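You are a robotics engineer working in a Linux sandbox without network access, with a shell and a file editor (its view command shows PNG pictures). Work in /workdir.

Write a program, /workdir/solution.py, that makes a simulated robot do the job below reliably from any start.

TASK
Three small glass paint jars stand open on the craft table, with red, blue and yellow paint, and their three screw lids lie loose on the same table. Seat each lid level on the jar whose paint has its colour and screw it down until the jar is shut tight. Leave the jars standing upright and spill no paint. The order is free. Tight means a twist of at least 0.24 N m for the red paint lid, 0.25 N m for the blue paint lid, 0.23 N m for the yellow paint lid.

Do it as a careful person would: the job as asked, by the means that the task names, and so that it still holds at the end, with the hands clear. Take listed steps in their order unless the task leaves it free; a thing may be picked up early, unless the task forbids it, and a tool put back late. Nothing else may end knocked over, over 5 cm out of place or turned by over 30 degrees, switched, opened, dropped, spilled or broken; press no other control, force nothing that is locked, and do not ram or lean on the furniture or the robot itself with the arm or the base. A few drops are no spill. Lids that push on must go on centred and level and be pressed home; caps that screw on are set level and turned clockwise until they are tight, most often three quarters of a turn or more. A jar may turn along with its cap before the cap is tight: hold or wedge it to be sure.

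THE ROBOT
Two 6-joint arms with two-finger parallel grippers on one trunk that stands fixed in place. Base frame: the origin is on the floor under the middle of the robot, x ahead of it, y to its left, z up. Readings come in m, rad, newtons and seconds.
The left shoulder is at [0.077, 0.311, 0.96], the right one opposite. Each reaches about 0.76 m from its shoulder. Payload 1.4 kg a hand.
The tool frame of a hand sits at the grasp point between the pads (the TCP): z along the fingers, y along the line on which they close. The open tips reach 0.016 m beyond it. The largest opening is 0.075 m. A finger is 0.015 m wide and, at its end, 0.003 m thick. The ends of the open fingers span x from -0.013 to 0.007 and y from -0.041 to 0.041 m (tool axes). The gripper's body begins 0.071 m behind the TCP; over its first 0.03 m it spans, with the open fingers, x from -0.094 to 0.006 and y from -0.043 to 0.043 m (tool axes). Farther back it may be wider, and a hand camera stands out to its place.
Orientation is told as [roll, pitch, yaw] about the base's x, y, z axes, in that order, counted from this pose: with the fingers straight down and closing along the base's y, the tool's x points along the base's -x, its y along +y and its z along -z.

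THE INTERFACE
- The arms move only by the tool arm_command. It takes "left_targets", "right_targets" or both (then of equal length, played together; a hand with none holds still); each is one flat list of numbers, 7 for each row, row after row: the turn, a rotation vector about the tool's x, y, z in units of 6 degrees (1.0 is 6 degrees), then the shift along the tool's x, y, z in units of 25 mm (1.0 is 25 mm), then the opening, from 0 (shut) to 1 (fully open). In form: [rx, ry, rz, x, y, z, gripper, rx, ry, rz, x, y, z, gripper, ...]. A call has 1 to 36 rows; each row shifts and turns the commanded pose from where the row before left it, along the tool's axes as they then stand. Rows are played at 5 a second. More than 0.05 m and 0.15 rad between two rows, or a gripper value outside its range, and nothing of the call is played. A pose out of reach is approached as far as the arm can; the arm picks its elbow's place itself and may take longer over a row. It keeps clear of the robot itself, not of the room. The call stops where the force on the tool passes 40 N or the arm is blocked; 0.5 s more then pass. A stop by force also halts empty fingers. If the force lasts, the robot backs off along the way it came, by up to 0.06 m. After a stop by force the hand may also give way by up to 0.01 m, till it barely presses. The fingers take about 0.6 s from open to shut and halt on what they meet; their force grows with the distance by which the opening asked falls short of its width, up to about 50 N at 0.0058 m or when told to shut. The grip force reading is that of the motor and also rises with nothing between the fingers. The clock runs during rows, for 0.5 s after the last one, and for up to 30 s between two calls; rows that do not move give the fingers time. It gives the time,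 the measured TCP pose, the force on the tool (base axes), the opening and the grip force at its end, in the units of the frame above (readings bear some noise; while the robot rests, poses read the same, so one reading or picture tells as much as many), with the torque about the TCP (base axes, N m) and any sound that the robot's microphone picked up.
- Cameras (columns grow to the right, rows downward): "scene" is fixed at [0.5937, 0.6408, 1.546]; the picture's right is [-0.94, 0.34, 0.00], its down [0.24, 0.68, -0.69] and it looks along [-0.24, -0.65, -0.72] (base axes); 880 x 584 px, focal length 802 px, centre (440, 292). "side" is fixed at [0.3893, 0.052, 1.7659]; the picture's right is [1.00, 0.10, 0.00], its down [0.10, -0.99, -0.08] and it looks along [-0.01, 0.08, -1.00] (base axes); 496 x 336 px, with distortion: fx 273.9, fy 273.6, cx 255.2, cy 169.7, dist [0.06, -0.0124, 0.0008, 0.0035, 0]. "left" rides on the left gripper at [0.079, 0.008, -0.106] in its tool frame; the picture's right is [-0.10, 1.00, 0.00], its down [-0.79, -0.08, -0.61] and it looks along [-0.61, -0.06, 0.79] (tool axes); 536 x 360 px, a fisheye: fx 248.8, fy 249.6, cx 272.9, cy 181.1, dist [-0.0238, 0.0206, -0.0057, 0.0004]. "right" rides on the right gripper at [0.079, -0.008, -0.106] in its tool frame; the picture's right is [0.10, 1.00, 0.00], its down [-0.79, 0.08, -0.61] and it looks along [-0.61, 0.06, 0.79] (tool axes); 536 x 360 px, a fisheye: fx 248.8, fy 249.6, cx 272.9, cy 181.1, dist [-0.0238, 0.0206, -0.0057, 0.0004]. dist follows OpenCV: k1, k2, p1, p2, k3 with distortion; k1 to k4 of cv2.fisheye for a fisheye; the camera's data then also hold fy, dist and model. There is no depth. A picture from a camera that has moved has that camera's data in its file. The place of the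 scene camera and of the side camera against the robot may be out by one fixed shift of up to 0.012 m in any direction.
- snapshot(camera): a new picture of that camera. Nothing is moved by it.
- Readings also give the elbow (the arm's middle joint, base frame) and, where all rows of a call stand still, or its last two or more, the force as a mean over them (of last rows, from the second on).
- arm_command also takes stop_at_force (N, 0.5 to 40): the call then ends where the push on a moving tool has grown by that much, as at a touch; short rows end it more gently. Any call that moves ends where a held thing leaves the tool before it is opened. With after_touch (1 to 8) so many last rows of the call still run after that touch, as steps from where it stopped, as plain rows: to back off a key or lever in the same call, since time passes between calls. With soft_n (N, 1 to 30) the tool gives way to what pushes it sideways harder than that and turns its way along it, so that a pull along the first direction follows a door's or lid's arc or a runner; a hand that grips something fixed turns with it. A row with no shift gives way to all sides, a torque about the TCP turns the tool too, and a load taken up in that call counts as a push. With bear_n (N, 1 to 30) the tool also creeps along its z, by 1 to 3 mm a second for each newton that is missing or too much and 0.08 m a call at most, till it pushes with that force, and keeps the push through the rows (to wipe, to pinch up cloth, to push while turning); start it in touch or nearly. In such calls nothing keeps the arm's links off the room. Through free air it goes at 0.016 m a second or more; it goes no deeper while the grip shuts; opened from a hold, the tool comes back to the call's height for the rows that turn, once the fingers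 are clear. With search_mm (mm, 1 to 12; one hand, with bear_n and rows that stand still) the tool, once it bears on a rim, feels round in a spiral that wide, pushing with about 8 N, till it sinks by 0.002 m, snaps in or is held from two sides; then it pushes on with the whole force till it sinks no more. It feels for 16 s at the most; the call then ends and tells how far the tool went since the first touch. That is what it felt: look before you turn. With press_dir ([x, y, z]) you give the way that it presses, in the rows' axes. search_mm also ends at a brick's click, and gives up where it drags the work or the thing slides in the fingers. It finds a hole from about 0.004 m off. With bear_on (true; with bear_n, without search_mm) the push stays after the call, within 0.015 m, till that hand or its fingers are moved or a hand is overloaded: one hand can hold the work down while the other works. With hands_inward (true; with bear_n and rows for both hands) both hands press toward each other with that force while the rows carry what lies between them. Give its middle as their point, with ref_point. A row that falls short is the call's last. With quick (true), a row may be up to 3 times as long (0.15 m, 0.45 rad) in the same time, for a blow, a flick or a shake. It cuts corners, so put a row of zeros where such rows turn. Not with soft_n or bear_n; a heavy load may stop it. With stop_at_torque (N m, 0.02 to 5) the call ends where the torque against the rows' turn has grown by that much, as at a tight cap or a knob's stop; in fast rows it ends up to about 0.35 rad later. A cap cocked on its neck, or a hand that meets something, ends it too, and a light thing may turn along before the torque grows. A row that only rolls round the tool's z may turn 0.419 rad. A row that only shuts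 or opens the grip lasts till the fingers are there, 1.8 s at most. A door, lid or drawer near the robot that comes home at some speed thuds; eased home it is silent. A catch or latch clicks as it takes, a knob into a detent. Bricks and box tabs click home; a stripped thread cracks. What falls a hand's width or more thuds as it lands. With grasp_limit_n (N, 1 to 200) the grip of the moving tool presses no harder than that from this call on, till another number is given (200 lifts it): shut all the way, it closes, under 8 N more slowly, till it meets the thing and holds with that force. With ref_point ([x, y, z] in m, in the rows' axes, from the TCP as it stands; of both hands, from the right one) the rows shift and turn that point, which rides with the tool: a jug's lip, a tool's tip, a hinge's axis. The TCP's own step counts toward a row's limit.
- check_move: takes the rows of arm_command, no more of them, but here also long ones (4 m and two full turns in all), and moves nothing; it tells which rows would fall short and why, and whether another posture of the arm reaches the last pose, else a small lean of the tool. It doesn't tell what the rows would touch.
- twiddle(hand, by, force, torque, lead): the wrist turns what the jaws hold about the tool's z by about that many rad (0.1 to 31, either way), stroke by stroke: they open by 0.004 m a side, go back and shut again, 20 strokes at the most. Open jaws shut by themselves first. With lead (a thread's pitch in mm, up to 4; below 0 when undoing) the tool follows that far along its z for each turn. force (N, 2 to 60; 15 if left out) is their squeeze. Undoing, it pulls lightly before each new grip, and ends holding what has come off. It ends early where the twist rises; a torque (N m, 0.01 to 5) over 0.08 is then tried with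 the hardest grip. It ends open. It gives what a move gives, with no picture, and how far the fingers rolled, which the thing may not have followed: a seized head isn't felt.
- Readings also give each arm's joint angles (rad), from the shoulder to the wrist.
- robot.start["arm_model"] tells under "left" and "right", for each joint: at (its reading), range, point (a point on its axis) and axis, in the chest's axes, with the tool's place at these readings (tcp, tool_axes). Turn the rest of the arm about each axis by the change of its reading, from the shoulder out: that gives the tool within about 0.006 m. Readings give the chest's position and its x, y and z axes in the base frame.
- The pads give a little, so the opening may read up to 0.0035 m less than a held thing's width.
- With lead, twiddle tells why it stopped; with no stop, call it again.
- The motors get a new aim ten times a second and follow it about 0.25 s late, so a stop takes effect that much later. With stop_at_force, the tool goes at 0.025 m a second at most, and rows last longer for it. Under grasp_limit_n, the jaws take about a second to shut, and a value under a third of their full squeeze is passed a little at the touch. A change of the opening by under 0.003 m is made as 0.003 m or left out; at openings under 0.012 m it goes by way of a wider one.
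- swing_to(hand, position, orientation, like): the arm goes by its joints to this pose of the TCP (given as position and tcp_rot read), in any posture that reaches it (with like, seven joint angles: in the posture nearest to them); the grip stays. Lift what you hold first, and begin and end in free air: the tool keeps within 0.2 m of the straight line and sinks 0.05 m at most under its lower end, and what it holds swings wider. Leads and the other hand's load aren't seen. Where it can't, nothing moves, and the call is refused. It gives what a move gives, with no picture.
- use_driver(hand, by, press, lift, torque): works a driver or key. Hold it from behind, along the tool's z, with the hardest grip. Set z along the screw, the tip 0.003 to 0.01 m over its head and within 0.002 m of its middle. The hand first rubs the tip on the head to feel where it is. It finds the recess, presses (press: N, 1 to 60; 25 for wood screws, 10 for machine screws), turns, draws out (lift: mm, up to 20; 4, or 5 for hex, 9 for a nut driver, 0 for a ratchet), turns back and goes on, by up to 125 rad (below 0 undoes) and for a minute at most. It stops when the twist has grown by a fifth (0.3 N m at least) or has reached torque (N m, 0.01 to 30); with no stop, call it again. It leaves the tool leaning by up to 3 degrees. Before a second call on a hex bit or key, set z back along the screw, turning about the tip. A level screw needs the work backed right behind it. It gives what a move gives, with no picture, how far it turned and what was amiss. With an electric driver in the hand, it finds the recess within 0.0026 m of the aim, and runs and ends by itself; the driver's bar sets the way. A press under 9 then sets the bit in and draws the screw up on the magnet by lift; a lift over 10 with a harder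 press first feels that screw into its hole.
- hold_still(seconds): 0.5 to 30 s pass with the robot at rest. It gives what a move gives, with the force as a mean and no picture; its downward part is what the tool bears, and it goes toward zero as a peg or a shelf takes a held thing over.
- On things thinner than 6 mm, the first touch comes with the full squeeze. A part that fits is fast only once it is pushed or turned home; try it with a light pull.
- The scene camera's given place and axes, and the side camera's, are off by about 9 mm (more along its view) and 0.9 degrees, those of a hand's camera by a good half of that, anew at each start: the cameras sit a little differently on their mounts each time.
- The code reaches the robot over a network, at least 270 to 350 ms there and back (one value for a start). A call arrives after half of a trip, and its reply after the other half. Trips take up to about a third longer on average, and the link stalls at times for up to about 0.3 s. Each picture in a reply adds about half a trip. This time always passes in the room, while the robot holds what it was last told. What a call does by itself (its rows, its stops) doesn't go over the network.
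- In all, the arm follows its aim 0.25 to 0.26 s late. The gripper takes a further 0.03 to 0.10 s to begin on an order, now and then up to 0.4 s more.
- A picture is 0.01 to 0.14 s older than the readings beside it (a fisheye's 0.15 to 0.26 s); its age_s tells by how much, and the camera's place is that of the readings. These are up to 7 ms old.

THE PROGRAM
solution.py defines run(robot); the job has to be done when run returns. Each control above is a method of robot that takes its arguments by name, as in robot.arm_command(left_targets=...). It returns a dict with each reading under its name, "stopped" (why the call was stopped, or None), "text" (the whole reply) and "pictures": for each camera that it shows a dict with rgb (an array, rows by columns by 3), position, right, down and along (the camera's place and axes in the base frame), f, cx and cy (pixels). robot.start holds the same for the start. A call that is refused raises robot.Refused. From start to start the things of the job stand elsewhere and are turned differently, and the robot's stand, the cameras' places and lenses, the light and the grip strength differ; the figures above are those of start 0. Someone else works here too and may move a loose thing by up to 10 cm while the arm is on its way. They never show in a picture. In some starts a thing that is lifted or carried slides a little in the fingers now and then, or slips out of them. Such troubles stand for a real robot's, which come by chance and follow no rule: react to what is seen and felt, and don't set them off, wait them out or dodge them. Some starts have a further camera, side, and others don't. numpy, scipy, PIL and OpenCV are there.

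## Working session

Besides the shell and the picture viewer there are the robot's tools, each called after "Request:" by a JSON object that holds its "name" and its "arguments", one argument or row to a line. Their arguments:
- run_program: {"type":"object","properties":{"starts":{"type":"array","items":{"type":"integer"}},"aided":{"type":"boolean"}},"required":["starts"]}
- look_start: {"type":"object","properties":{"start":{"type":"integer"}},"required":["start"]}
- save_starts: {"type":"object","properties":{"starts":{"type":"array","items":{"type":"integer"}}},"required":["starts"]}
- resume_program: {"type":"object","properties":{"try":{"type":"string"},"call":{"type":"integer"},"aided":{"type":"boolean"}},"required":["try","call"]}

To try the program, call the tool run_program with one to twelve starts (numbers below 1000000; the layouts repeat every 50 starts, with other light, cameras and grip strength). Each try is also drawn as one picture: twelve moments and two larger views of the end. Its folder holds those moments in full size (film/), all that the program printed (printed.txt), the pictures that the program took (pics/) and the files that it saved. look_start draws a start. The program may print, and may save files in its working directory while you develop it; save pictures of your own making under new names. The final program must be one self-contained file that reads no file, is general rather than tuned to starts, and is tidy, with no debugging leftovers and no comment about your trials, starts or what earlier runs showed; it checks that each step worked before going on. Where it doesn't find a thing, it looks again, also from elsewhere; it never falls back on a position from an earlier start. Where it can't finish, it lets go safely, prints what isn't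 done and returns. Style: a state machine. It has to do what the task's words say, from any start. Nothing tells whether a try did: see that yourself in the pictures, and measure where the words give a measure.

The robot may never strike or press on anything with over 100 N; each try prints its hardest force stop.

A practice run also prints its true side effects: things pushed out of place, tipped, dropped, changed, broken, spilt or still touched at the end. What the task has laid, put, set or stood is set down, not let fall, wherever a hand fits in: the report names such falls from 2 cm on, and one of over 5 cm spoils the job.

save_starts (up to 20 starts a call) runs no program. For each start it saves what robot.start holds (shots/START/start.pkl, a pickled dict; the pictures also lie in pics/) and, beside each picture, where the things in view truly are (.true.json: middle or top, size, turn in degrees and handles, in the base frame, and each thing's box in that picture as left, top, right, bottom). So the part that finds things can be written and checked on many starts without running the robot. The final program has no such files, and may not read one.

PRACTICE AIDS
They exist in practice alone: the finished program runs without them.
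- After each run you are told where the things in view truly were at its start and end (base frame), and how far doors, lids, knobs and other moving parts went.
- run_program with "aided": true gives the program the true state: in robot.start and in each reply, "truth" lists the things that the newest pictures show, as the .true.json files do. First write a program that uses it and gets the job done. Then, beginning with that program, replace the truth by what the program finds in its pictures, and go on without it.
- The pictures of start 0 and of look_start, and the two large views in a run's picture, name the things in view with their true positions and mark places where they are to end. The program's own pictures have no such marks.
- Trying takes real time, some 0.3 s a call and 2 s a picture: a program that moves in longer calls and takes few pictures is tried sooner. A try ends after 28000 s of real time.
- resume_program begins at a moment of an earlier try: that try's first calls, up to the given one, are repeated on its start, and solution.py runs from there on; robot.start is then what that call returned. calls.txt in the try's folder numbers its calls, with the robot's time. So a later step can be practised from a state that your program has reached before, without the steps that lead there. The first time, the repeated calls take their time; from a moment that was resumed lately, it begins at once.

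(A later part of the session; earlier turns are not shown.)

```bash
cd /workdir; ls; ls runs | tail -20; wc -l src/*; cat build.sh
```

```text
an4.py
build.sh
c1.py
c10.py
c11.py
c2.py
c3.py
c4.py
c5.py
c6.py
c7.py
c8.py
c9.py
common.py
dev.txt
e1.py
e10.py
e11.py
e12.py
e2.py
e3.py
e4.py
e5.py
e6.py
e7.py
e8.py
e9.py
ev.py
fin.py
g1.py
g2.py
geo.py
kin.py
l1.py
l2.py
l3.py
lib0.py
lib1.py
lp.py
model0.py
mont.py
pics
r1.py
r2.py
r3.py
r4.py
r5.py
r6.py
r7.py
rp.py
runs
s1.py
s2.py
s3.py
s4.py
shots
solution.py
src
src_017
srch.py
start0
t1.py
t2.py
t3.py
v
vis0.py
018_start104
018_start105
018_start106
018_start107
018_start108
018_start109
018_start110
018_start111
019_start10
019_start11
019_start12
019_start2
019_start4
019_start5
020_start10
020_start11
020_start12
020_start2
020_start4
020_start5
  104 src/a_head.py
  184 src/b_arm.py
  198 src/c_vision.py
  236 src/d_map.py
  237 src/e_plan.py
  447 src/f_job.py
   14 src/y_survey.py
  103 src/z_dev.py
 1523 total
#!/bin/bash
cd /workdir
cat src/a_head.py src/b_arm.py src/c_vision.py src/d_map.py src/e_plan.py src/f_job.py > solution.py
[ "$1" = dev ] && cat src/z_dev.py >> solution.py
python3 -c "import ast;ast.parse(open('solution.py').read())" && wc -l solution.py
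```

```bash
cd /workdir; cat src/a_head.py src/b_arm.py
```

```text
"""Shuts three open paint jars with their screw lids.

For each colour, one arm brings the jar to the table's near edge, hooks the lid over its neck and
screws it down stroke by stroke, while the other arm holds the jar from the side. The jar then goes
back to where it stood. Every place comes from the hand cameras, and the same pictures calibrate
the arms. Lengths are in metres; headings and tilts are in degrees.
"""
import heapq
from collections import Counter, namedtuple
from contextlib import suppress
from itertools import islice, product

import cv2
import numpy as np
from scipy.ndimage import map_coordinates, uniform_filter1d
from scipy.optimize import least_squares
from scipy.spatial.transform import Rotation
from scipy.special import expit

HUES = {'yellow': (52, 13), 'blue': (215, 22), 'red': (0, 16)}      # middle and half width
UP = np.array([0.0, 0.0, 1.0])
FINGERS_DOWN = np.diag([-1.0, 1.0, -1.0])
FULL_OPENING = 0.075

JAR_RADIUS, JAR_HEIGHT, NECK_RADIUS = 0.026, 0.068, 0.020
LID_RADIUS, LID_HEIGHT = 0.022, 0.015
LID_SEATED, LID_SHUT = 0.067, 0.0645        # height of the lid's middle over the jar's foot


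class Trouble(Exception):
    """A step did not work; the message says how."""


def turn(vector):
    """The rotation matrix of a rotation vector."""
    angle = np.sqrt(vector @ vector) + 1e-12
    x, y, z = vector / angle
    cross = np.array([[0, -z, y], [z, 0, -x], [-y, x, 0]])
    return np.eye(3) + np.sin(angle) * cross + (1 - np.cos(angle)) * cross @ cross


def turn_vector(matrix):
    return Rotation.from_matrix(matrix).as_rotvec()


def square_up(matrix):
    """The rotation matrix nearest to one with rounded entries."""
    u, _, v = np.linalg.svd(matrix)
    return u @ v


def heading_axes(heading, tilt=0.0):
    """The base's axes turned to the heading, with x then raised by the tilt."""
    return turn(np.radians(heading) * UP) @ turn(np.radians([0.0, -tilt, 0.0]))


def tool_axes(heading, tilt):
    """Fingers down and turned to the heading, then swung forward along it by the tilt."""
    return heading_axes(heading, tilt) @ FINGERS_DOWN


def length(vector):
    return float(np.linalg.norm(vector))


def unit(vector):
    return vector / length(vector)


class Pose(namedtuple('Pose', 'p R')):
    """A place and three axes."""

    @classmethod
    def placing(cls, point, target, axes):
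        """The pose with these axes that puts its own point on the target."""
        return cls(target - axes @ point, axes)

    def point(self, local):
        return self.p + np.asarray(local) @ self.R.T

    def local(self, point):
        return (np.asarray(point) - self.p) @ self.R

    def carrying(self, inner):
        return Pose(self.point(inner.p), self.R @ inner.R)

    def seeing(self, other):
        return Pose(self.local(other.p), self.R.T @ other.R)

    def inverse(self):
        return Pose(-self.p @ self.R, self.R.T)

    def raised(self, height):
        return Pose(self.p + height * UP, self.R)

    def toward(self, goal, step, angle, pivot=(0.0, 0.0, 0.0)):
        """Poses up to the goal, with the pivot on a straight line, in steps of at most this size."""
        swing = turn_vector(goal.R @ self.R.T)
        count = int(max(length(goal.p - self.p) / step, length(swing) / angle)) + 1
        first, last = self.point(pivot), goal.point(pivot)
        return [Pose.placing(np.asarray(pivot), first + (last - first) * t, turn(swing * t) @ self.R)
                for t in np.arange(1, count + 1) / count]


# ---------------------------------------------------------------------------------------- the arms

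def ball_row(first, last, radius):
    count = max(2, int(length(np.subtract(last, first)) / max(radius, 0.004)) + 1)
    return np.c_[np.linspace(first, last, count), np.full(count, radius)]


def hand_balls(side):
    """The shut hand as balls (x, y, z, radius) in tool axes, and the way each goes as it opens."""
    finger = [ball_row([back + r, r, z], [0.007 - r, r, z], r) for z, back, r in (
        (0.014, -0.011, 0.002), (0.008, -0.017, 0.002), (0.002, -0.023, 0.003), (-0.005, -0.030, 0.0035),
        (-0.014, -0.038, 0.0045), (-0.024, -0.047, 0.0065), (-0.037, -0.065, 0.009))]
    finger = np.vstack(finger + [ball_row([-0.087, y, -0.054], [0, y, -0.054], 0.008) for y in (0.007, 0.022)])
    body = [ball_row([-0.083, y, -0.072], [-0.005, y, -0.072], 0.012) for y in (-0.033, -0.011, 0.011, 0.033)]
    body += [ball_row([-0.044, 0, -0.10], [-0.044, 0, -0.17], 0.031), [[-0.08, 0, -0.095, 0.018]]]
    body += [ball_row([-0.015, 0, -0.119], [0.08, side * 0.008, -0.119], 0.006), [[0.089, side * 0.009, -0.119, 0.017]]]
    body = np.vstack(body)
    ways = np.repeat([0.5, -0.5, 0.0], [len(finger), len(finger), len(body)])
    return np.vstack([finger, finger * [1, -1, 1, 1], body]), ways


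class Arm:
    """One arm, moved in true poses: what its motors read, corrected by the joints' errors."""

    MOVING = [0, 1, 3, 4, 5, 6]
    WRIST, STRETCH = [-0.044, 0, -0.166], 0.58              # in tool axes, and at most so far from the shoulder
    # Friction holds each joint back by so many rad, and by so many more for each N m that it bears.
    LAG, LAG_BY_LOAD = np.array([2.5, 3.2, 4.2, 4.2, 4.0, 3.8]) * 1e-3, np.array([0, 1.0, 0.5, 2.8, 0, 0]) * 1e-3
    # The errors are six offsets (rad) and the sag of the three pitch joints (rad per N m).
    USUAL_ERROR = np.radians([0, -0.5, 0, 0, -0.4, 0, 0.08, 0.06, 0.45])
    ERROR_SPREAD = np.radians([0.9, 0.9, 0.9, 1.5, 2.0, 2.0, 0.07, 0.1, 0.3])

    def __init__(self, robot, name):
        self.robot, self.name, self.side = robot, name, 1 if name == 'left' else -1
        model = robot.start['arm_model'][name]
        chest = Pose(np.array(robot.start['chest position']), square_up(np.array(robot.start['chest axes']).T))
        self.rest, self.limits = np.array(model['at'])[self.MOVING], np.array(model['range'])[self.MOVING]
        self.pivots = chest.point(model['point'])[self.MOVING]
        self.axes = np.array([unit(chest.R @ model['axis'][i]) for i in self.MOVING])
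        self.tool = chest.carrying(Pose(np.array(model['tcp']), square_up(np.array(model['tool_axes']).T)))
        self.shape, self.spread = hand_balls(self.side)
        self.error = self.USUAL_ERROR.copy()
        self.read(robot.start)
        self.aim = self.motors          # the joint angles that the motors were last told
        self.opening = min(self.width, FULL_OPENING)
        self.given_mount = self.mount = None
        self.held = None                # the thing between the fingers

    def chain(self, joints):
        """The tool's pose at these joint angles, and each joint's pivot and axis."""
        shift, axes, pivots, lines = np.zeros(3), np.eye(3), [], []
        for pivot, axis, angle in zip(self.pivots, self.axes, joints - self.rest):
            pivots.append(shift + axes @ pivot)
            lines.append(axes @ axis)
            axes = axes @ turn(axis * angle)
            shift = pivots[-1] - axes @ pivot
        return Pose(shift, axes).carrying(self.tool), np.array(pivots), np.array(lines)

    def nearest(self, pose, joints):
        """The joint angles that come nearest to the pose, and by how much they miss it."""
        for _ in range(30):
            now, pivots, axes = self.chain(joints)
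            miss = np.r_[pose.p - now.p, 0.2 * turn_vector(pose.R @ now.R.T)]
            if length(miss) < 1e-5:
                break
            slope = np.vstack([np.cross(axes, now.p - pivots).T, 0.2 * axes.T])
            step = slope.T @ np.linalg.solve(slope @ slope.T + 1e-4 * np.eye(6), miss)
            joints = np.clip(joints + step * min(1, 0.5 / np.abs(step).max()), *self.limits.T)
        return joints, length(miss)

    def reach(self, pose):
        """Joint angles for the pose, or None where it is out of easy reach."""
        if length(pose.point(self.WRIST) - self.pivots[1]) > self.STRETCH:
            return None
        joints, miss = self.nearest(pose, self.rest)
        pivots = self.chain(joints)[1]
        bent = unit(pivots[2] - pivots[1]) @ unit(pivots[3] - pivots[2]) < 0.93
        free = min((joints - self.limits[:, 0]).min(), (self.limits[:, 1] - joints).min()) > 0.07
        return joints if miss < 1e-3 and bent and free else None

    def bearing(self, place):
        """The heading from the arm's first joint to the place."""
        return np.degrees(np.arctan2(place[1] - self.pivots[0, 1], place[0] - self.pivots[0, 0]))

    def loads(self, joints):
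        """The torque of the arm's own weight on each joint."""
        pose, pivots, axes = self.chain(joints)
        middles = np.array([(pivots[1] + pivots[2]) / 2, (pivots[2] + pivots[3]) / 2, pivots[4],
                            pose.point([-0.044, 0, -0.11])])
        weights = -9.8 * np.outer([1.2, 0.7, 0.5, 1.0], UP)
        return np.r_[0, [np.cross(middles[i:] - pivots[i + 1], weights[i:]).sum(0) @ axes[i + 1] for i in range(3)], 0, 0]

    def error_slopes(self, joints):
        """How much each joint's true angle changes with each of the arm's errors."""
        return np.c_[np.eye(6), np.diag(self.loads(joints))[:, 1:4]]

    def lag(self, joints):
        return self.LAG + self.LAG_BY_LOAD * np.abs(self.loads(joints))

    def bend(self, motors):
        return self.error_slopes(motors) @ self.error

    @property
    def joints(self):
        return self.motors + self.bend(self.motors)

    @property
    def pose(self):
        return self.chain(self.joints)[0]

    def hand(self, pose, opening):
        """The hand as balls in the base frame."""
        return np.c_[pose.point(self.shape[:, :3] + np.outer(self.spread * opening, [0, 1, 0])), self.shape[:, 3]]

    def body(self, joints, opening):
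        """The hand, wrist and forearm as balls in the base frame."""
        pose, pivots, _ = self.chain(joints)
        wrist = pose.point(self.WRIST)
        motor = unit(pivots[4] - wrist)
        return np.vstack([self.hand(pose, opening), ball_row(wrist + 0.035 * motor, wrist + 0.065 * motor, 0.037),
                          ball_row(0.6 * wrist + 0.4 * pivots[3], pivots[3], 0.042),
                          ball_row(pivots[3], pivots[2], 0.035)])

    def read(self, reply):
        def reading(what):
            return np.array(reply[f'{self.name}_{what}'])
        self.reply = reply
        self.read_pose = Pose(reading('position'), Rotation.from_euler('xyz', reading('tcp_rot')).as_matrix() @ FINGERS_DOWN)
        self.motors = self.nearest(self.read_pose, reading('joint angles')[self.MOVING])[0]
        self.width, self.twist = float(reading('grip_width')), float(reading('torque')[2])

    def command(self, rows, **options):
        reply = self.robot.arm_command(**{f'{self.name}_targets': [float(x) for x in np.ravel(rows)]}, **options)
        self.read(reply)
        if reply['stopped']:
            self.aim = self.motors
            raise Trouble(f'the {self.name} arm was stopped: {reply["stopped"]}')

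    def play(self, route, touching=False):
        """Goes through these true joint angles, aiming ahead of each joint by what friction costs it.

        What is missed in free air is partly made up for in the moves that follow.
        """
        mark, lead = self.motors, np.clip((self.aim - self.motors) / self.lag(self.motors), -1, 1)
        told, rows = self.chain(self.aim)[0], []
        for joints in route:
            motors = joints - self.bend(joints - self.bend(joints))
            moves = np.abs(motors - mark) > 1.2e-3
            lead, mark = np.where(moves, np.sign(motors - mark), lead), np.where(moves, motors, mark)
            aim = np.clip(motors + lead * self.lag(motors), *(self.limits + [0.02, -0.02]).T)
            for pose in told.toward(self.chain(aim)[0], 0.045, 0.14):
                step = told.seeing(pose)
                rows.append(np.r_[turn_vector(step.R) / np.radians(6), step.p / 0.025, self.opening / FULL_OPENING])
                told = pose
        for first in range(0, len(rows), 36):
            self.command(rows[first:first + 36])
        self.aim, missed = aim, motors - self.motors
        if 'out of reach' in self.reply['text']:
            self.aim = aim - missed
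        elif not touching:
            self.aim = aim - 0.35 * np.clip(missed, -0.02, 0.02)

    def follow(self, poses, touching=False):
        route = [self.joints]
        for pose in poses:
            route.append(self.nearest(pose, route[-1])[0])
        self.play(route[1:], touching)

    def move(self, goal, step=0.015, angle=0.08, pivot=(0.0, 0.0, 0.0), touching=False):
        """Goes to the goal in a straight line."""
        self.follow(self.pose.toward(goal, step, angle, pivot), touching)

    def settle(self, goal, **options):
        """Goes to the goal through free air, and tries again while the tool is left well off it."""
        self.move(goal, **options)
        for within in (0.0025, 0.004):
            if length(self.pose.p - goal.p) > within:
                self.move(goal)

    def grip(self, opening, force=200):
        self.opening = opening
        self.command([0, 0, 0, 0, 0, 0, opening / FULL_OPENING], grasp_limit_n=force)
```

```bash
cd /workdir; cat src/f_job.py | head -420
```

```text
# ----------------------------------------------------------------------------------------- the job

class Job:
    """The state machine. Each state does one step, checks it and returns the next state."""

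    # Poses of the left hand as x, y, z, heading and tilt; the right hand's are their mirror images.
    # Those that it looks from count x from the table's edge.
    PARK = (0.25, 0.42, 1.02, 0, 0)
    SURVEY = [(0.02, 0.10, 1.00, 0, 0), (0.09, 0.15, 0.95, -35, 15), (0.10, 0.12, 0.95, 25, -10), (0.14, 0.10, 0.95, 0, 30)]
    SEARCH = [(0.12, 0.28, 0.98, 0, 10), (0.17, 0.12, 0.98, -20, 10), (0.06, 0.04, 0.98, -30, 0), (0.22, 0.25, 0.95, 30, 10)]

    # The way of the lid's near inner edge, as its advance on the neck's near side, its rise over the rim
    # and the lid's lean: down behind the neck, up against it, level, and home.
    HOOK = [(-0.0055, -0.0025, HOOK_TILT), (0.004, -0.0035, HOOK_TILT), (0.004, -0.004, HOOK_TILT / 2),
            (0.0035, -0.005, 0), (0.003, -0.012, 0)]
    LID_EDGE = np.array([-0.0205, 0, 0])        # that edge, from the middle of the lid's foot

    PATIENCE = 8                    # troubles with one colour before it is given up
    TIGHT = 0.42                    # N m; well over what any of the lids asks for
    SQUEEZE = 21                    # N; the pads then slip on a shut lid before anything is strained
    LEAST_TURN = 180                # a lid that binds sooner sits askew

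    def __init__(self, robot):
        self.robot = robot
        self.arms = [Arm(robot, 'right'), Arm(robot, 'left')]
        self.map = Map(self.arms)
        self.plan = Planner(self.map)
        self.homes, self.turners, self.tight = {}, {}, set()
        self.turned, self.troubles = Counter(), Counter()
        self.colour = self.trip = self.in_hand = self.station = None
        self.edge_views = []

    @property
    def jar(self):
        return self.map.jars[self.colour]

    @property
    def lid(self):
        return self.map.lids[self.colour]

    def run(self):
        state = self.survey
        while state:
            try:
                state = state()
            except (Trouble, self.robot.Refused) as trouble:
                print(f'{state.__name__}: {trouble}')
                self.troubles[self.colour] += 1
                state = self.recover if sum(self.troubles.values()) < 5 * self.PATIENCE else self.report

    # ---- small steps

    def go(self, arm, goal):
        arm.play(self.plan.route(arm, goal))

    def visit(self, arm, x, y, z, heading, tilt):
        goal = Pose(np.array([x, arm.side * y, z]), tool_axes(arm.side * heading, tilt))
        if length(arm.pose.p - goal.p) > 0.04 or length(turn_vector(arm.pose.seeing(goal).R)) > 0.2:
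            self.go(arm, goal)

    def look_out(self, arm, depth, *pose):
        self.visit(arm, np.clip(self.map.edge or 0.28, 0.26, 0.38) + depth, *pose)

    def make_way_for(self, arm):
        self.visit(self.plan.partner(arm), *self.PARK)

    def picture(self, arm):
        return View(self.robot.snapshot(camera=arm.name)['pictures'][arm.name], arm)

    def look(self, arm):
        if self.map.views[-1] not in self.edge_views:
            self.map.views[-1].forget_image()
        self.map.take_in(self.picture(arm))

    def look_at(self, thing, arm):
        """Where the thing's foot is seen; anything that has been moved spoils the plan."""
        before = {other: self.map.foot(other) for other in self.map.things if other.site}
        self.look(arm)
        for other, foot in before.items():
            if length(self.map.foot(other) - foot) > (0.012 if other is thing else 0.025):
                raise Trouble(f'{other} is no longer where it was')
        if thing.seen is not None:
            return thing.seen
        if thing.kind == 'lid' and not thing.missing:
            return self.map.foot(thing)         # a jar stands in the line of sight
        thing.missing = True
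        raise Trouble(f'{thing} cannot be made out')

    @staticmethod
    def holds(arm, thing):
        return abs(arm.width - (2 * thing.radius - 0.0013)) < 0.003

    def check_hold(self, arm):
        if not self.holds(arm, arm.held):
            raise Trouble(f'{arm.held} is not in the fingers')

    @staticmethod
    def reach_round(arm, thing, goal, height):
        """Lines the open hand up at this height over the goal, and lowers it round the thing."""
        arm.settle(goal.raised(height))
        arm.move(goal, step=0.008)
        if length(arm.pose.p - goal.p) > 0.009:
            raise Trouble(f'the fingers did not get down round {thing}')
        if arm.pose.p[2] - goal.p[2] > 0.002:
            arm.move(goal.raised(-0.001))

    def pick_up(self, thing):
        """Takes the thing as the trip says, looking at it on the way down."""
        grasp, foot = self.trip.grasp, self.map.foot(thing)
        arm = grasp.arm
        self.make_way_for(arm)
        arm.opening = grasp.opening
        self.go(arm, self.plan.overhead(arm, grasp.pose(foot)))
        foot = self.look_at(thing, arm)
        if thing.kind == 'lid':
            arm.move(grasp.pose(foot).raised(0.04))
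            foot = self.look_at(thing, arm)
        self.reach_round(arm, thing, grasp.pose(foot), 0.022 if thing.kind == 'lid' else 0.055)
        arm.grip(0)
        self.in_hand = arm.pose.seeing(Pose(foot, heading_axes(grasp.heading(foot))))
        self.in_hand.p[1] = 0
        arm.held, thing.on_table = thing, False
        self.check_hold(arm)

    def carry(self):
        """Carries the held thing along the trip's path, feeling after each stretch that it is still there."""
        grasp, lift, path = self.trip
        arm = grasp.arm
        arm.move(arm.pose.raised(lift), step=0.005)
        for first in range(0, len(path), 7):
            self.check_hold(arm)
            arm.follow([self.hand_at(place + lift * UP, grasp.heading(place)) for place in path[first:first + 7]])
        self.check_hold(arm)

    def hand_at(self, foot, heading):
        """The tool's pose that has the held thing upright on this foot."""
        return Pose(foot, heading_axes(heading)).carrying(self.in_hand.inverse())

    def put_down(self, foot):
        grasp = self.trip.grasp
        grasp.arm.move(self.hand_at(foot - 0.002 * UP, grasp.heading(foot)), step=0.004, touching=True)
        self.let_go(grasp.arm, grasp.opening)

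    def put_aside(self, arm):
        """Sets a held jar down where it is, and a held lid on the nearest free place."""
        foot = np.r_[arm.pose.point(self.in_hand.p)[:2], self.map.top]
        if arm.held.kind == 'lid':
            foot = self.plan.free_foot(arm.held, self.trip.grasp, foot)
            over = self.hand_at(foot + 0.007 * UP, self.trip.grasp.heading(foot))
            self.go(arm, over)
            if length(arm.pose.p - over.p) > 0.015:
                raise Trouble(f'{arm.held} does not get down to the table')
        self.put_down(foot)

    def let_go(self, arm, opening):
        """Opens the fingers, if anything is between them, and draws the hand straight up."""
        if arm.held:
            arm.held.expect_at(arm.pose.point(self.in_hand.p))
            arm.held.on_table, arm.held = True, None
        if 0.01 < arm.width < opening - 0.003:
            arm.grip(opening)
        arm.move(self.plan.overhead(arm, arm.pose))

    def check_lid(self, arm):
        """Makes sure by the newest picture that the held lid has not slid."""
        view, middle = self.map.views[-1], arm.mount.local(self.in_hand.point(MIDDLE['lid'] * UP))
        sighting = match(view, self.colour, 'lid', view.tool.carrying(self.in_hand), self.map.hidden_from(view, self.lid))
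        if not sighting or length(length(middle) * unit(sighting.point) - middle) > 0.006:
            raise Trouble(f'{self.lid} has slid in the fingers')

    def lifts_jar(self, arm):
        """Raises the lid a little, and tells whether its thread has caught so that the jar comes along."""
        def jar_in_picture():
            view = self.picture(arm)
            return match(view, self.colour, 'capped', view.tool.carrying(under_lid), view.covered())

        start, under_lid = arm.pose, Pose(self.in_hand.point((MIDDLE['lid'] - LID_SEATED) * UP), self.in_hand.R)
        before = jar_in_picture()
        arm.move(start.raised(0.016), step=0.005)
        after = jar_in_picture()
        caught = before and after and after.misfit < before.misfit + 0.03 and length(after.point - before.point) < 0.003
        if caught:
            arm.move(start.raised(-0.002), step=0.004, touching=True)
        return caught

    def take_lid(self, foot, swing, squeeze):
        """Brings the turning hand round the seated lid and grips it."""
        turner, start = self.station.turner, turning_pose(foot, self.station.heading + swing)
        turner.opening = STROKE_OPENING
        turner.settle(start, angle=0.12, pivot=start.local(foot))
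        turner.grip(0, squeeze)
        if turner.width < 2 * NECK_RADIUS:
            self.jar.kind, self.lid.on_table, self.lid.missing = 'jar', True, True
            self.jar.expect_at(foot)
        if not self.holds(turner, self.lid):
            raise Trouble(f'{self.lid} is not in the fingers')

    def swing_lid(self, foot, first, last):
        turner, goal = self.station.turner, turning_pose(foot - 0.0007 * UP, self.station.heading + last)
        turner.move(goal, pivot=goal.local(foot), touching=True)
        self.turned[self.colour] += first - last

    def stroke(self, foot, swing, squeeze, twists):
        """Turns the lid on, in short steps once it resists. Tells whether it has got firm."""
        turner, firm = self.station.turner, False
        self.take_lid(foot, swing, squeeze)
        while swing > -STROKE and not firm:
            resists = twists and twists[-1] > min(twists) + 0.1
            last = max(swing - (6 if resists else STROKE), -STROKE)
            self.swing_lid(foot, swing, last)
            twists.append(turner.twist)
            swing, firm = last, turner.twist > np.clip(min(twists), 0.05, 0.15) + self.TIGHT
        turner.grip(STROKE_OPENING)
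        return firm

    # ---- the states

    def survey(self):
        """Finds the table's edge, each camera's mount from its fingers, and then the things."""
        views = []
        for arm in self.arms:
            self.make_way_for(arm)
            for opening, pose in zip((FULL_OPENING, FULL_OPENING, 0.03, 0.03), self.SURVEY):
                arm.opening = opening
                self.look_out(arm, *pose)
                views.append(self.picture(arm))
                if self.map.edge is None:
                    self.map.find_edge(views[-1:])
            arm.mount = find_mount(views[-4:])
        if self.map.edge is None:
            raise Trouble("the table's edge is not in view")
        self.edge_views = views[::4]
        self.map.find_edge(self.edge_views)
        self.map.lay_out(views)
        return self.choose

    def choose(self):
        """Picks the colour to work on and the step that it needs next."""
        if not self.edge_views:
            return self.survey if self.troubles[None] < 3 else self.finish
        self.map.find_edge(self.edge_views)
        if self.wanted():
            return self.search
        colours = [colour for colour in HUES if not self.is_done(colour) and self.troubles[colour] < self.PATIENCE]
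        if not colours:
            return self.finish
        self.colour = min(colours, key=lambda colour: (self.troubles[colour] // 3, colour != self.colour))
        if self.colour in self.tight:
            return self.return_jar
        turner = self.turners.get(self.colour)
        self.station = turner and self.plan.station(turner, self.jar, self.map.foot(self.jar), 0.003)
        if not self.station:
            return self.bring_jar
        return self.fetch_lid if self.lid.on_table else self.hold_jar

    def wanted(self):
        return [thing for thing in self.map.things if thing.missing and self.troubles[thing.colour] < self.PATIENCE]

    def is_done(self, colour):
        jar = self.map.jars[colour]
        if colour not in self.tight or jar.missing:
            return False
        return colour not in self.homes or length(self.map.foot(jar) - self.homes[colour]) < 0.04

    def search(self):
        """Looks for what is missing: from near its last place, then from all over the table."""
        site = self.wanted()[0].site
        near = site.place - [self.map.edge + 0.05, 0, 0] if site else np.zeros(3)
        for arm in sorted(self.arms, key=lambda arm: -arm.side * near[1]):
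            self.make_way_for(arm)
            arm.opening = FULL_OPENING
            for pose in sorted(self.SEARCH + self.SURVEY[:2], key=lambda pose: np.hypot(pose[0] - near[0], arm.side * pose[1] - near[1])):
                self.look_out(arm, *pose)
                self.look(arm)
                if not self.wanted():
                    return self.choose
        for thing in self.wanted():
            print(f'search: {thing} cannot be found')
            self.troubles[thing.colour] += 3
        return self.choose

    def bring_jar(self):
        """Stands the jar by the table's edge, where one hand can hold it from the side."""
        jar, foot = self.jar, self.map.foot(self.jar)
        wanted = self.map.foot(self.lid) if self.lid.on_table else foot
        for turner in sorted(self.arms, key=lambda arm: length(arm.pivots[0] - wanted)):
            self.turners[self.colour] = turner
            goals, here = self.plan.work_places(turner, jar), self.plan.station(turner, jar, foot, 0.008)
            if here and all(2 * self.plan.doubt(here) < goal[2] + 0.15 for goal in goals):
                return self.choose
            self.trip = self.plan.trip(jar, goals, self.arms)
            if self.trip:
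                return self.move_jar
        raise Trouble(f'there is no way to bring {jar} to the edge')

    def return_jar(self):
        self.trip = self.plan.trip(self.jar, self.plan.places_round(self.jar, self.homes[self.colour], 0, 0.03), self.arms)
        if not self.trip:
            raise Trouble(f'there is no way to take {self.jar} back')
        return self.move_jar

    def move_jar(self):
        self.pick_up(self.jar)
        self.homes.setdefault(self.colour, self.map.foot(self.jar))
        self.carry()
        self.put_down(self.trip.path[-1])
        self.look_at(self.jar, self.trip.grasp.arm)
        return self.choose

    def fetch_lid(self):
        """Carries the lid to the jar's side. One that is hard to reach is set down nearer and taken anew."""
        lid, turner = self.lid, self.station.turner
        goals = self.plan.places_round(lid, self.map.foot(self.jar), 0.06, 0.12)
        self.trip = self.plan.trip(lid, goals, [turner], steepest=21)
        if self.trip and self.plan.hook_heading(self.trip.grasp, self.jar) is not None:
            self.pick_up(lid)
            self.carry()
            return self.seat_lid
        handy = np.array([self.map.edge + 0.12, turner.side * 0.1, self.map.top])
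        self.trip = self.plan.trip(lid, self.plan.places_round(lid, handy, 0, 0.1, apart=0.09), self.arms)
        if not self.trip or length(self.trip.path[-1] - self.map.foot(lid)) < 0.02:
            raise Trouble(f'there is no way to take {lid}')
        self.pick_up(lid)
        self.carry()
        self.put_down(self.trip.path[-1])
        self.look_at(lid, self.trip.grasp.arm)
        return self.choose

    def seat_lid(self):
        """Hooks the leaning lid's near edge behind the neck, levels the lid and presses it down."""
        arm, jar, lid = self.trip.grasp.arm, self.jar, self.lid
        heading = self.plan.hook_heading(self.trip.grasp, jar)
        if heading is None:
            raise Trouble(f'there is no room to bring {lid} over its jar')
        ahead, foot = heading_axes(heading)[:, 0], self.map.foot(jar)

        def hand(advance, rise, lean):
            edge = foot + (advance - NECK_RADIUS) * ahead + (JAR_HEIGHT + rise) * UP
            return Pose.placing(self.LID_EDGE, edge, heading_axes(heading, lean)).carrying(self.in_hand.inverse())

        arm.move(self.plan.overhead(arm, arm.pose))
        self.check_hold(arm)
        arm.move(hand(-0.008, 0.034, HOOK_TILT))
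        self.check_hold(arm)
        foot = self.look_at(jar, arm)
        self.check_lid(arm)
        pivot = self.in_hand.point(self.LID_EDGE)
        arm.settle(hand(-0.016, 0.013, HOOK_TILT), step=0.006)
        for advance, rise, lean in self.HOOK:
            goal = hand(advance, rise, lean)
            arm.move(goal, step=0.004, angle=0.04, pivot=pivot, touching=advance > 0)
            off = arm.pose.point(pivot) - goal.point(pivot)
            if lean and off @ ahead > 0.006:
                arm.move(hand(-0.003, 0.02, lean), step=0.006)
                raise Trouble(f'{lid} drags its jar along')
        self.check_hold(arm)
        height = arm.pose.point(self.in_hand.point(MIDDLE['lid'] * UP))[2] - foot[2]
        if height > LID_SEATED + 0.0035 and not self.lifts_jar(arm):
            raise Trouble(f'{lid} does not go over the neck')
        arm.held, jar.kind, self.turned[self.colour] = None, 'capped', 0
        jar.expect_at(arm.pose.point(self.in_hand.p))
        self.let_go(arm, self.trip.grasp.opening)
        arm.move(arm.pose.raised(0.02))
        self.look_at(jar, arm)
        return self.choose

    def hold_jar(self):
        """Lowers the other hand round the jar till its fingertips graze the table, and grips."""
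        _, holder, heading, tilt, _ = self.station
        self.make_way_for(holder)
        holder.opening = FULL_OPENING
        self.go(holder, holding_pose(self.map.foot(self.jar), heading, tilt).raised(0.078))
        goal = holding_pose(self.look_at(self.jar, holder), heading, tilt)
        self.reach_round(holder, self.jar, goal.raised(0.004), 0.065)
        holder.move(goal.raised(-0.0055), step=0.004, touching=True)
        holder.grip(0)
        if not self.holds(holder, self.jar):
            raise Trouble(f'{self.jar} is not in the fingers')
        return self.screw_lid

    def screw_lid(self):
        """Turns the lid clockwise, stroke by stroke, until two strokes in a row meet a firm twist."""
        turner, heading = self.station.turner, self.station.heading
        turner.opening = STROKE_OPENING + 0.008
        self.go(turner, turning_pose(self.map.foot(self.jar), heading).raised(0.04))
        foot = self.look_at(self.jar, turner)
        self.reach_round(turner, self.lid, turning_pose(foot, heading), 0.02)
        twists, firm = [], 0
        for count in range(12):
            sunk = min(self.turned[self.colour] / 270, 1) * (LID_SEATED - LID_SHUT)
            squeeze = self.SQUEEZE + 5 * max(count - 7, 0)
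            firm = firm + 1 if self.stroke(foot - sunk * UP, 10 if firm else STROKE, squeeze, twists) else 0
            if firm == 2 and self.turned[self.colour] < self.LEAST_TURN:
                return self.turn_back
            if firm == 2:
                self.tight.add(self.colour)
                return self.release_jar
        raise Trouble(f'{self.lid} does not get tight')

    def turn_back(self):
        """Undoes a lid that binds too soon, till it has dropped into its thread's start."""
        while self.turned[self.colour] > -2 * STROKE:
            self.take_lid(self.map.foot(self.jar), -STROKE, 2 * self.SQUEEZE)
            self.swing_lid(self.map.foot(self.jar), -STROKE, STROKE)
            self.station.turner.grip(STROKE_OPENING)
        self.turned[self.colour] = 0
        raise Trouble(f'{self.lid} binds too soon')

    def release_jar(self):
        turner, holder = self.station[:2]
        self.let_go(turner, STROKE_OPENING)
        self.make_way_for(holder)
        holder.grip(FULL_OPENING)
        holder.move(holder.pose.raised(0.083), step=0.01)
        self.look_at(self.jar, holder)
        return self.choose

    def recover(self):
        """Sets down what is held, and takes both hands up and away."""
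        for arm in sorted(self.arms, key=lambda arm: -arm.pose.p[2]):
```

```bash
cd /workdir; sed -n 420,450p src/f_job.py; cat src/z_dev.py; cat src/c_vision.py
```

```text
        for arm in sorted(self.arms, key=lambda arm: -arm.pose.p[2]):
            if arm.held and self.holds(arm, arm.held):
                with suppress(Trouble):
                    self.put_aside(arm)
            elif arm.held:
                arm.held.missing = True
            self.let_go(arm, min(arm.width + 0.018, FULL_OPENING) if arm.opening == 0 else 0)
            if self.plan.partner(arm).pose.p[2] < self.map.top + 0.05:
                self.visit(arm, *self.PARK)
        return self.choose

    def finish(self):
        for arm in self.arms:
            self.visit(arm, *self.PARK)
        return self.report

    def report(self):
        for colour, jar in self.map.jars.items():
            if colour not in self.tight:
                print(f'Not done: {jar} is not shut tight.')
            elif not self.is_done(colour):
                print(f'Not done: {jar} is shut tight, but was not seen back in its place.')
            else:
                print(f'Done: {jar} is shut tight.')


def run(robot):
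    Job(robot).run()


# ======================================================================== development wrapper only
import pickle, time, traceback
np.set_printoptions(precision=1, suppress=True, linewidth=200)


class Spy:
    def __init__(self, robot):
        self.robot, self.start, self.Refused, self.log = robot, robot.start, robot.Refused, [('start', {}, robot.start)]
        self.last, self.truth = robot.start, {}
        self.keep(robot.start)

    def keep(self, r):
        self.fresh = {t['name']: t for t in r.get('truth', [])}
        self.truth.update(self.fresh)

    def __getattr__(self, name):
        def call(**kw):
            r = getattr(self.robot, name)(**kw)
            self.log.append((name, kw, r))
            if name == 'snapshot':
                self.keep(r)
            elif 'time_s' in r:
                self.last = r
                extra = [l for l in r['text'].split('\n') if not l.startswith(('time_s', 'left_', 'right_', 'chest', 'right joints', 'left joints')) and l.strip()]
                if extra and DEV_EXTRA:
                    print(f'   #{len(self.log) - 1}', ' | '.join(extra)[:260])
            return r
        return call


DEV_EXTRA = True
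import builtins
_log = open('dev.txt', 'w')


def print(*a, **k):
    k.pop('file', None)
    builtins.print(*a, **k, file=_log, flush=True)


def true_name(t):
    return f"{t.colour} paint {'lid' if t.kind == 'lid' else 'jar'}"


def run(robot):
    spy = Spy(robot)
    job = Job(spy)

    def traced(name):
        f = getattr(job, name)
        def g():
            print(f'[{spy.last["time_s"]:.0f}s #{len(spy.log) - 1}] {name} {job.colour}')
            return f()
        g.__name__ = name
        setattr(job, name, g)
    for n in 'survey search bring_jar return_jar move_jar fetch_lid seat_lid hold_jar screw_lid turn_back release_jar recover finish'.split():
        traced(n)
    take = job.map.take_in

    def take_in(view):
        take(view)
        o = f'   look#{len(spy.log) - 1} {view.arm.name[0]} top {job.map.top * 1e3:.1f} edge {job.map.edge * 1e3:.0f}'
        for t in job.map.things:
            if t.colour == job.colour or t.missing:
                g, tr = view.sightings.get(t, (0, None))[1], spy.truth.get(true_name(t))
                o += f' | {t.colour[0]}{t.kind[0]}{"?" if t.missing else ""} '
                if g:
                    o += f'{(t.seen - (np.r_[tr["centre"][:2], 0.76] if tr else 0)) * 1e3} m{g.misfit:.2f} v{g.shown:.1f} s{g.size:.2f}'
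        if job.colour:
            for k in ('jar', 'lid'):
                tr = spy.fresh.get(f'{job.colour} paint {k}')
                if tr:
                    o += f' | T{k} {np.array(tr["centre"]) * 1e3} y{tr["yaw"]} t{tr["tilt"]}'
        print(o)
    job.map.take_in = take_in
    stroke, lifts_jar = job.stroke, job.lifts_jar

    def dev_stroke(foot, swing, squeeze, twists):
        n = len(twists)
        firm = stroke(foot, swing, squeeze, twists)
        tr = {t['name']: t for t in spy.last.get('truth', [])}
        l, j = tr.get(f'{job.colour} paint lid'), tr.get(f'{job.colour} paint jar')
        print(f'   stroke#{len(spy.log) - 1} turned {job.turned[job.colour]} {twists[n:]} {firm}', l and (l['yaw'], l['tilt'], l['centre'][2]), j and (j['yaw'], j['tilt']))
        return firm

    def dev_check_lid(arm):
        lifts = lifts_jar(arm)
        print('   lifts_jar', lifts)
        return lifts
    job.stroke, job.lifts_jar = dev_stroke, dev_check_lid
    try:
        job.run()
    except Exception:
        print(traceback.format_exc())
        builtins.print(traceback.format_exc()[-400:])
    for a in job.arms:
        print(a.name, np.degrees(a.error), a.mount and (a.mount.p - a.given_mount.p) * 1e3)
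    print('troubles', dict(job.troubles), 'cpu', round(time.process_time()))
    builtins.print('tight', len(job.tight), 'troubles', dict(job.troubles))
    _log.close()
    pickle.dump(spy.log, open('log.pkl', 'wb'))
# ------------------------------------------------------------------------------------ the pictures

class View:
    """One picture of a hand's fisheye camera."""

    def __init__(self, picture, arm):
        self.arm, self.opening, self.rgb = arm, arm.width, picture['rgb']
        self.focal, self.centre = np.array([picture['f'], picture['fy']]), np.array([picture['cx'], picture['cy']])
        self.lens = np.r_[picture['dist'][3::-1], 1.0]
        given = Pose(np.array(picture['position']), square_up(np.array([picture[k] for k in ('right', 'down', 'along')]).T))
        if arm.given_mount is None:
            arm.given_mount = arm.mount = arm.read_pose.seeing(given)
        self.motors = arm.nearest(given.carrying(arm.given_mount.inverse()), arm.motors)[0]
        self.slopes = arm.error_slopes(self.motors)
        self.sightings = {}             # for each thing that shows, its site and its sighting

        rows, columns = self.rgb.shape[:2]
        flat = (np.dstack(np.meshgrid(np.arange(columns), np.arange(rows))) - self.centre) / self.focal
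        radius, angles = np.linalg.norm(flat, axis=2) + 1e-9, np.linspace(0, 1.7, 500)
        angle = np.interp(radius, angles * np.polyval(self.lens, angles ** 2), angles)
        self.rays = np.dstack([flat * (np.sin(angle) / radius)[..., None], np.cos(angle)]).astype(np.float32)

        image = self.rgb.astype(np.float32)
        high, low = image.max(2), image.min(2)
        pale = image[(low > 0.6 * np.percentile(low, 90)) & (high < 250) & (high - low < 0.25 * high)]
        if len(pale) > 100:
            cast = np.median(pale / pale.mean(1, keepdims=True), 0)
            image = np.minimum(image / cast, 255 / cast.max())
        image /= np.percentile(image.mean(2), 80)
        self.hue, self.saturation, self.value = cv2.split(cv2.cvtColor(image, cv2.COLOR_RGB2HSV))

    def forget_image(self):
        self.rgb = self.rays = self.hue = self.saturation = self.value = None

    def chain(self):
        return self.arm.chain(self.motors + self.slopes @ self.arm.error)

    @property
    def tool(self):
        return self.chain()[0]

    @property
    def camera(self):
        return self.tool.carrying(self.arm.mount)

    def pixels(self, points):
        """Where points, given in the camera's axes, lie in the picture."""
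        radius = np.hypot(points[..., 0], points[..., 1]) + 1e-12
        angle = np.arctan2(radius, points[..., 2])
        return self.centre + self.focal * points[..., :2] * (angle * np.polyval(self.lens, angle ** 2) / radius)[..., None]

    def paint(self, colour):
        """How saturated each pixel is in this colour, and which pixels have some other colour."""
        middle, width = HUES[colour]
        off = np.abs((self.hue - middle + 180) % 360 - 180)
        ours = off < width + 60 * np.maximum(0.6 - self.saturation, 0)
        return np.where(ours, self.saturation, 0), (off > width + 8) & (self.saturation > 0.35)

    def covered(self):
        """The pixels that show a gripper or nothing at all."""
        dark = (self.value < 0.4) & (self.saturation < 0.35) | (self.value < 0.15)
        dark = cv2.erode(dark.astype(np.uint8), np.ones((3, 3)))
        for outer, inner, _ in finger_edges(self.opening):
            corners = self.pixels(self.arm.mount.local(np.vstack([outer[::-1], inner])))
            corners = np.vstack([corners, corners[[-1, 0]] + [0, 200]])
            cv2.fillPoly(dark, [corners.round().astype(np.int32)], 1)
        return cv2.dilate(dark, np.ones((5, 5))) > 0

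    def outline(self, camera, foot, radius, height):
        """The pixels of an upright cylinder."""
        angles = np.linspace(0, 2 * np.pi, 24)
        ring = foot + radius * np.c_[np.cos(angles), np.sin(angles), 0 * angles]
        points = camera.local(np.vstack([ring, ring + height * UP]))
        mask = np.zeros(self.hue.shape, np.uint8)
        if points[:, 2].min() > 0:
            cv2.fillConvexPoly(mask, cv2.convexHull(self.pixels(points).round().astype(np.int32)), 1)
        return mask > 0


def finger_edges(opening):
    """For each finger, the outer edge, inner edge and tip that its camera sees, in tool axes."""
    z, x = np.linspace(0.013, -0.044, 20), np.linspace(0.003, -0.047, 16)
    thickness = np.interp(z, [-0.044, -0.032, -0.018, -0.006, 0.004, 0.016], [0.02, 0.0151, 0.009, 0.0058, 0.0044, 0.0017])
    knots = [-0.047, -0.034, -0.021, -0.011, 0.003]
    recess = np.interp(x, knots, [0.003, 0.0021, 0.0012, 0.0007, 0])
    depth = np.interp(x, knots, [-0.024, -0.01, 0.004, 0.014, 0.016])
    return [(np.c_[0.007 + 0 * z, side * (opening / 2 + thickness), z], np.c_[x, side * (opening / 2 + recess), depth],
             np.tile([0.0052, side * (opening / 2 + 0.0009), 0.016], (4, 1))) for side in (-1, 1)]


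def find_mount(views):
    """The camera's true pose in the tool, from where the fingers lie in pairs of pictures."""
    given, outlines = views[0].arm.given_mount, []
    for pair in zip(views[::2], views[1::2]):
        grey = np.maximum(*(view.rgb.max(2) for view in pair)).astype(np.float32)
        level = 0.6 * np.percentile(grey[100:300, 100:-100], 75) + 0.4 * np.percentile(grey[200:-20, 150:-150], 15)
        dark = (cv2.resize(grey, None, fx=2, fy=2) < level).astype(np.uint8)
        away = cv2.distanceTransform(1 - dark, cv2.DIST_L2, 5) - cv2.distanceTransform(dark, cv2.DIST_L2, 5) + dark - 0.5
        outlines.append((away / 2, np.vstack([edge for finger in finger_edges(pair[0].opening) for edge in finger])))

    def mount(z):
        return Pose(given.p + 0.005 * z[:3], turn(0.006 * z[3:6]) @ given.R)

    def misses(z):
        spots = [(away, views[0].pixels(mount(z).local(edges))) for away, edges in outlines]
        return np.concatenate([map_coordinates(away, 2 * px[:, ::-1].T + 0.5, order=1, mode='nearest') - 0.3 * (1 + z[6])
                               for away, px in spots] + [0.7 * z] * 2)

    fits = []
    for along in (-2, 0, 2):
        z = np.r_[along * given.R[:, 2], np.zeros(4)]
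        for loss, scale in (('soft_l1', 5), ('cauchy', 2), ('cauchy', 1)):
            fit = least_squares(misses, z, loss=loss, f_scale=scale, max_nfev=25)
            z = fit.x
        fits.append(fit)
    return mount(min(fits, key=lambda fit: fit.cost).x)


def draw(kind, eye, rays, blur):
    """How much paint colour each ray should see on a thing, and how far that can be relied on.

    Eye and rays are in the thing's own axes, which start in the middle of its foot. A 'jar' is open,
    a 'capped' one has its lid on. What shows through a jar's wall depends on its label and on the light.
    """
    x, y, z = rays.T
    level = np.hypot(x, y) + 1e-6
    across = (eye[1] * x - eye[0] * y) / level
    upward = eye[2] * level - z * (eye[0] * x + eye[1] * y) / level
    soft = blur * length(eye - MIDDLE[kind] * UP)

    def outside(radius, low, high):
        rise, squashed = upward - np.clip(upward, low * level, high * level), radius * np.maximum(np.abs(z), 0.03)
        size = np.hypot(across / radius, rise / squashed) + 1e-9
        distance = (size - 1) * size / (np.hypot(across / radius ** 2, rise / squashed ** 2) + 1e-9)
        return np.maximum(distance, np.abs(across) - radius) / soft

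    if kind == 'lid':
        return expit(-outside(0.0215, 0, LID_HEIGHT)), np.ones(len(rays))
    ring = outside(0.0203, 0.054, 0.054)
    solid = 1 - expit(outside(0.0232, 0.037, 0.040)) * (1 - expit(0.0014 / soft - ring) + expit(-0.0014 / soft - ring))
    wall = expit(-outside(0.027, 0, 0.046))
    if kind == 'capped':
        lid = expit(-outside(0.0215, LID_SEATED - LID_HEIGHT / 2 - 0.001, LID_SEATED + LID_HEIGHT / 2 - 0.001))
        solid += (1 - solid) * lid
    bulge = 0.027 * np.sqrt(np.maximum(1 - (across / 0.027) ** 2, 0))
    wall *= expit((0.046 * level + z * bulge - upward) / soft)
    return solid + (1 - solid) * 0.5 * expit(-outside(0.023, 0.008, 0.038)), 1 - 0.9 * wall


MIDDLE = {'lid': LID_HEIGHT / 2, 'jar': 0.046, 'capped': 0.062}     # height of the point that a fit pins down
Sighting = namedtuple('Sighting', 'point spread misfit shown size')


def match(view, colour, kind, guess, hidden, blurs=(0.011, 0.005, 0.0025)):
    """Fits a thing's drawing to the picture, starting from the guessed pose of its foot.

    Gives its middle and that point's covariance in the camera's axes, the share of the drawing that
    does not agree, the share that is in view, and its size against the size expected at the guess.
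    """
    saturation, foreign = view.paint(colour)
    usable = ~hidden & ~foreign
    guess = view.camera.seeing(guess)
    middle = start = guess.point(MIDDLE[kind] * UP)
    span, sight = (0.032 if kind == 'lid' else 0.048), unit(start)

    def drawing(at, rays, blur):
        return draw(kind, MIDDLE[kind] * UP - at @ guess.R, rays, blur)

    for blur in blurs:
        near = view.rays @ unit(middle).astype(np.float32) > np.cos(min(span / length(middle) + 2 * blur, 1))
        stride = 1 + int(near.sum() * blur / 15)
        rays, seen = view.rays[near & usable][::stride] @ guess.R, saturation[near & usable][::stride]
        if (seen > 0.3).sum() < 15:
            return None
        full = np.percentile(seen[seen > 0.3], 70)
        none = np.clip(np.percentile(seen, 25) + 0.05, 0.12 * full, 0.4 * full)
        seen = np.clip((seen - none) / (0.8 * full - none), 0, 1)
        hold = np.outer(sight, sight) / ((0.004 if blur > 0.01 else 0.04) * length(start)) ** 2
        for _ in range(8):
            drawn, trust = drawing(middle, rays, blur)
            slope = np.array([drawing(middle + 1e-4 * axis, rays, blur)[0] - drawn for axis in np.eye(3)]).T / 1e-4
            weight = 2 * stride * trust ** 2 / np.maximum(1, np.abs(drawn - seen) / 0.3)
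            firmness = slope.T @ (slope * weight[:, None]) + hold + np.eye(3) / 0.02 ** 2
            step = np.linalg.solve(firmness, slope.T @ (weight * (seen - drawn)) + hold @ (start - middle))
            middle = middle + step * min(1, 0.008 / (length(step) + 1e-9))
            if length(step) < 0.1 * blur * length(middle):
                break
    drawn, trust = drawing(middle, rays, blur)
    close = np.minimum(5 * drawing(middle, rays, 0.012)[0], 1)
    misfit = (trust * close * np.abs(drawn - seen)).sum() / (drawn.sum() + 1)
    grid = np.linspace(-1.2 * span, 1.2 * span, 25)
    sideways = unit(np.cross(middle, [0, 1, 0]))
    probes = middle + (grid[:, None, None] * sideways + grid[:, None] * np.cross(unit(middle), sideways)).reshape(-1, 3)
    share = np.prod(drawing(middle, probes / np.linalg.norm(probes, axis=1)[:, None] @ guess.R, blur), axis=0)
    open_ = map_coordinates(usable.astype(np.float32), view.pixels(probes)[:, ::-1].T, order=0)
    return Sighting(middle, np.linalg.inv(firmness), misfit, share @ open_ / share.sum(), length(start) / length(middle))
```

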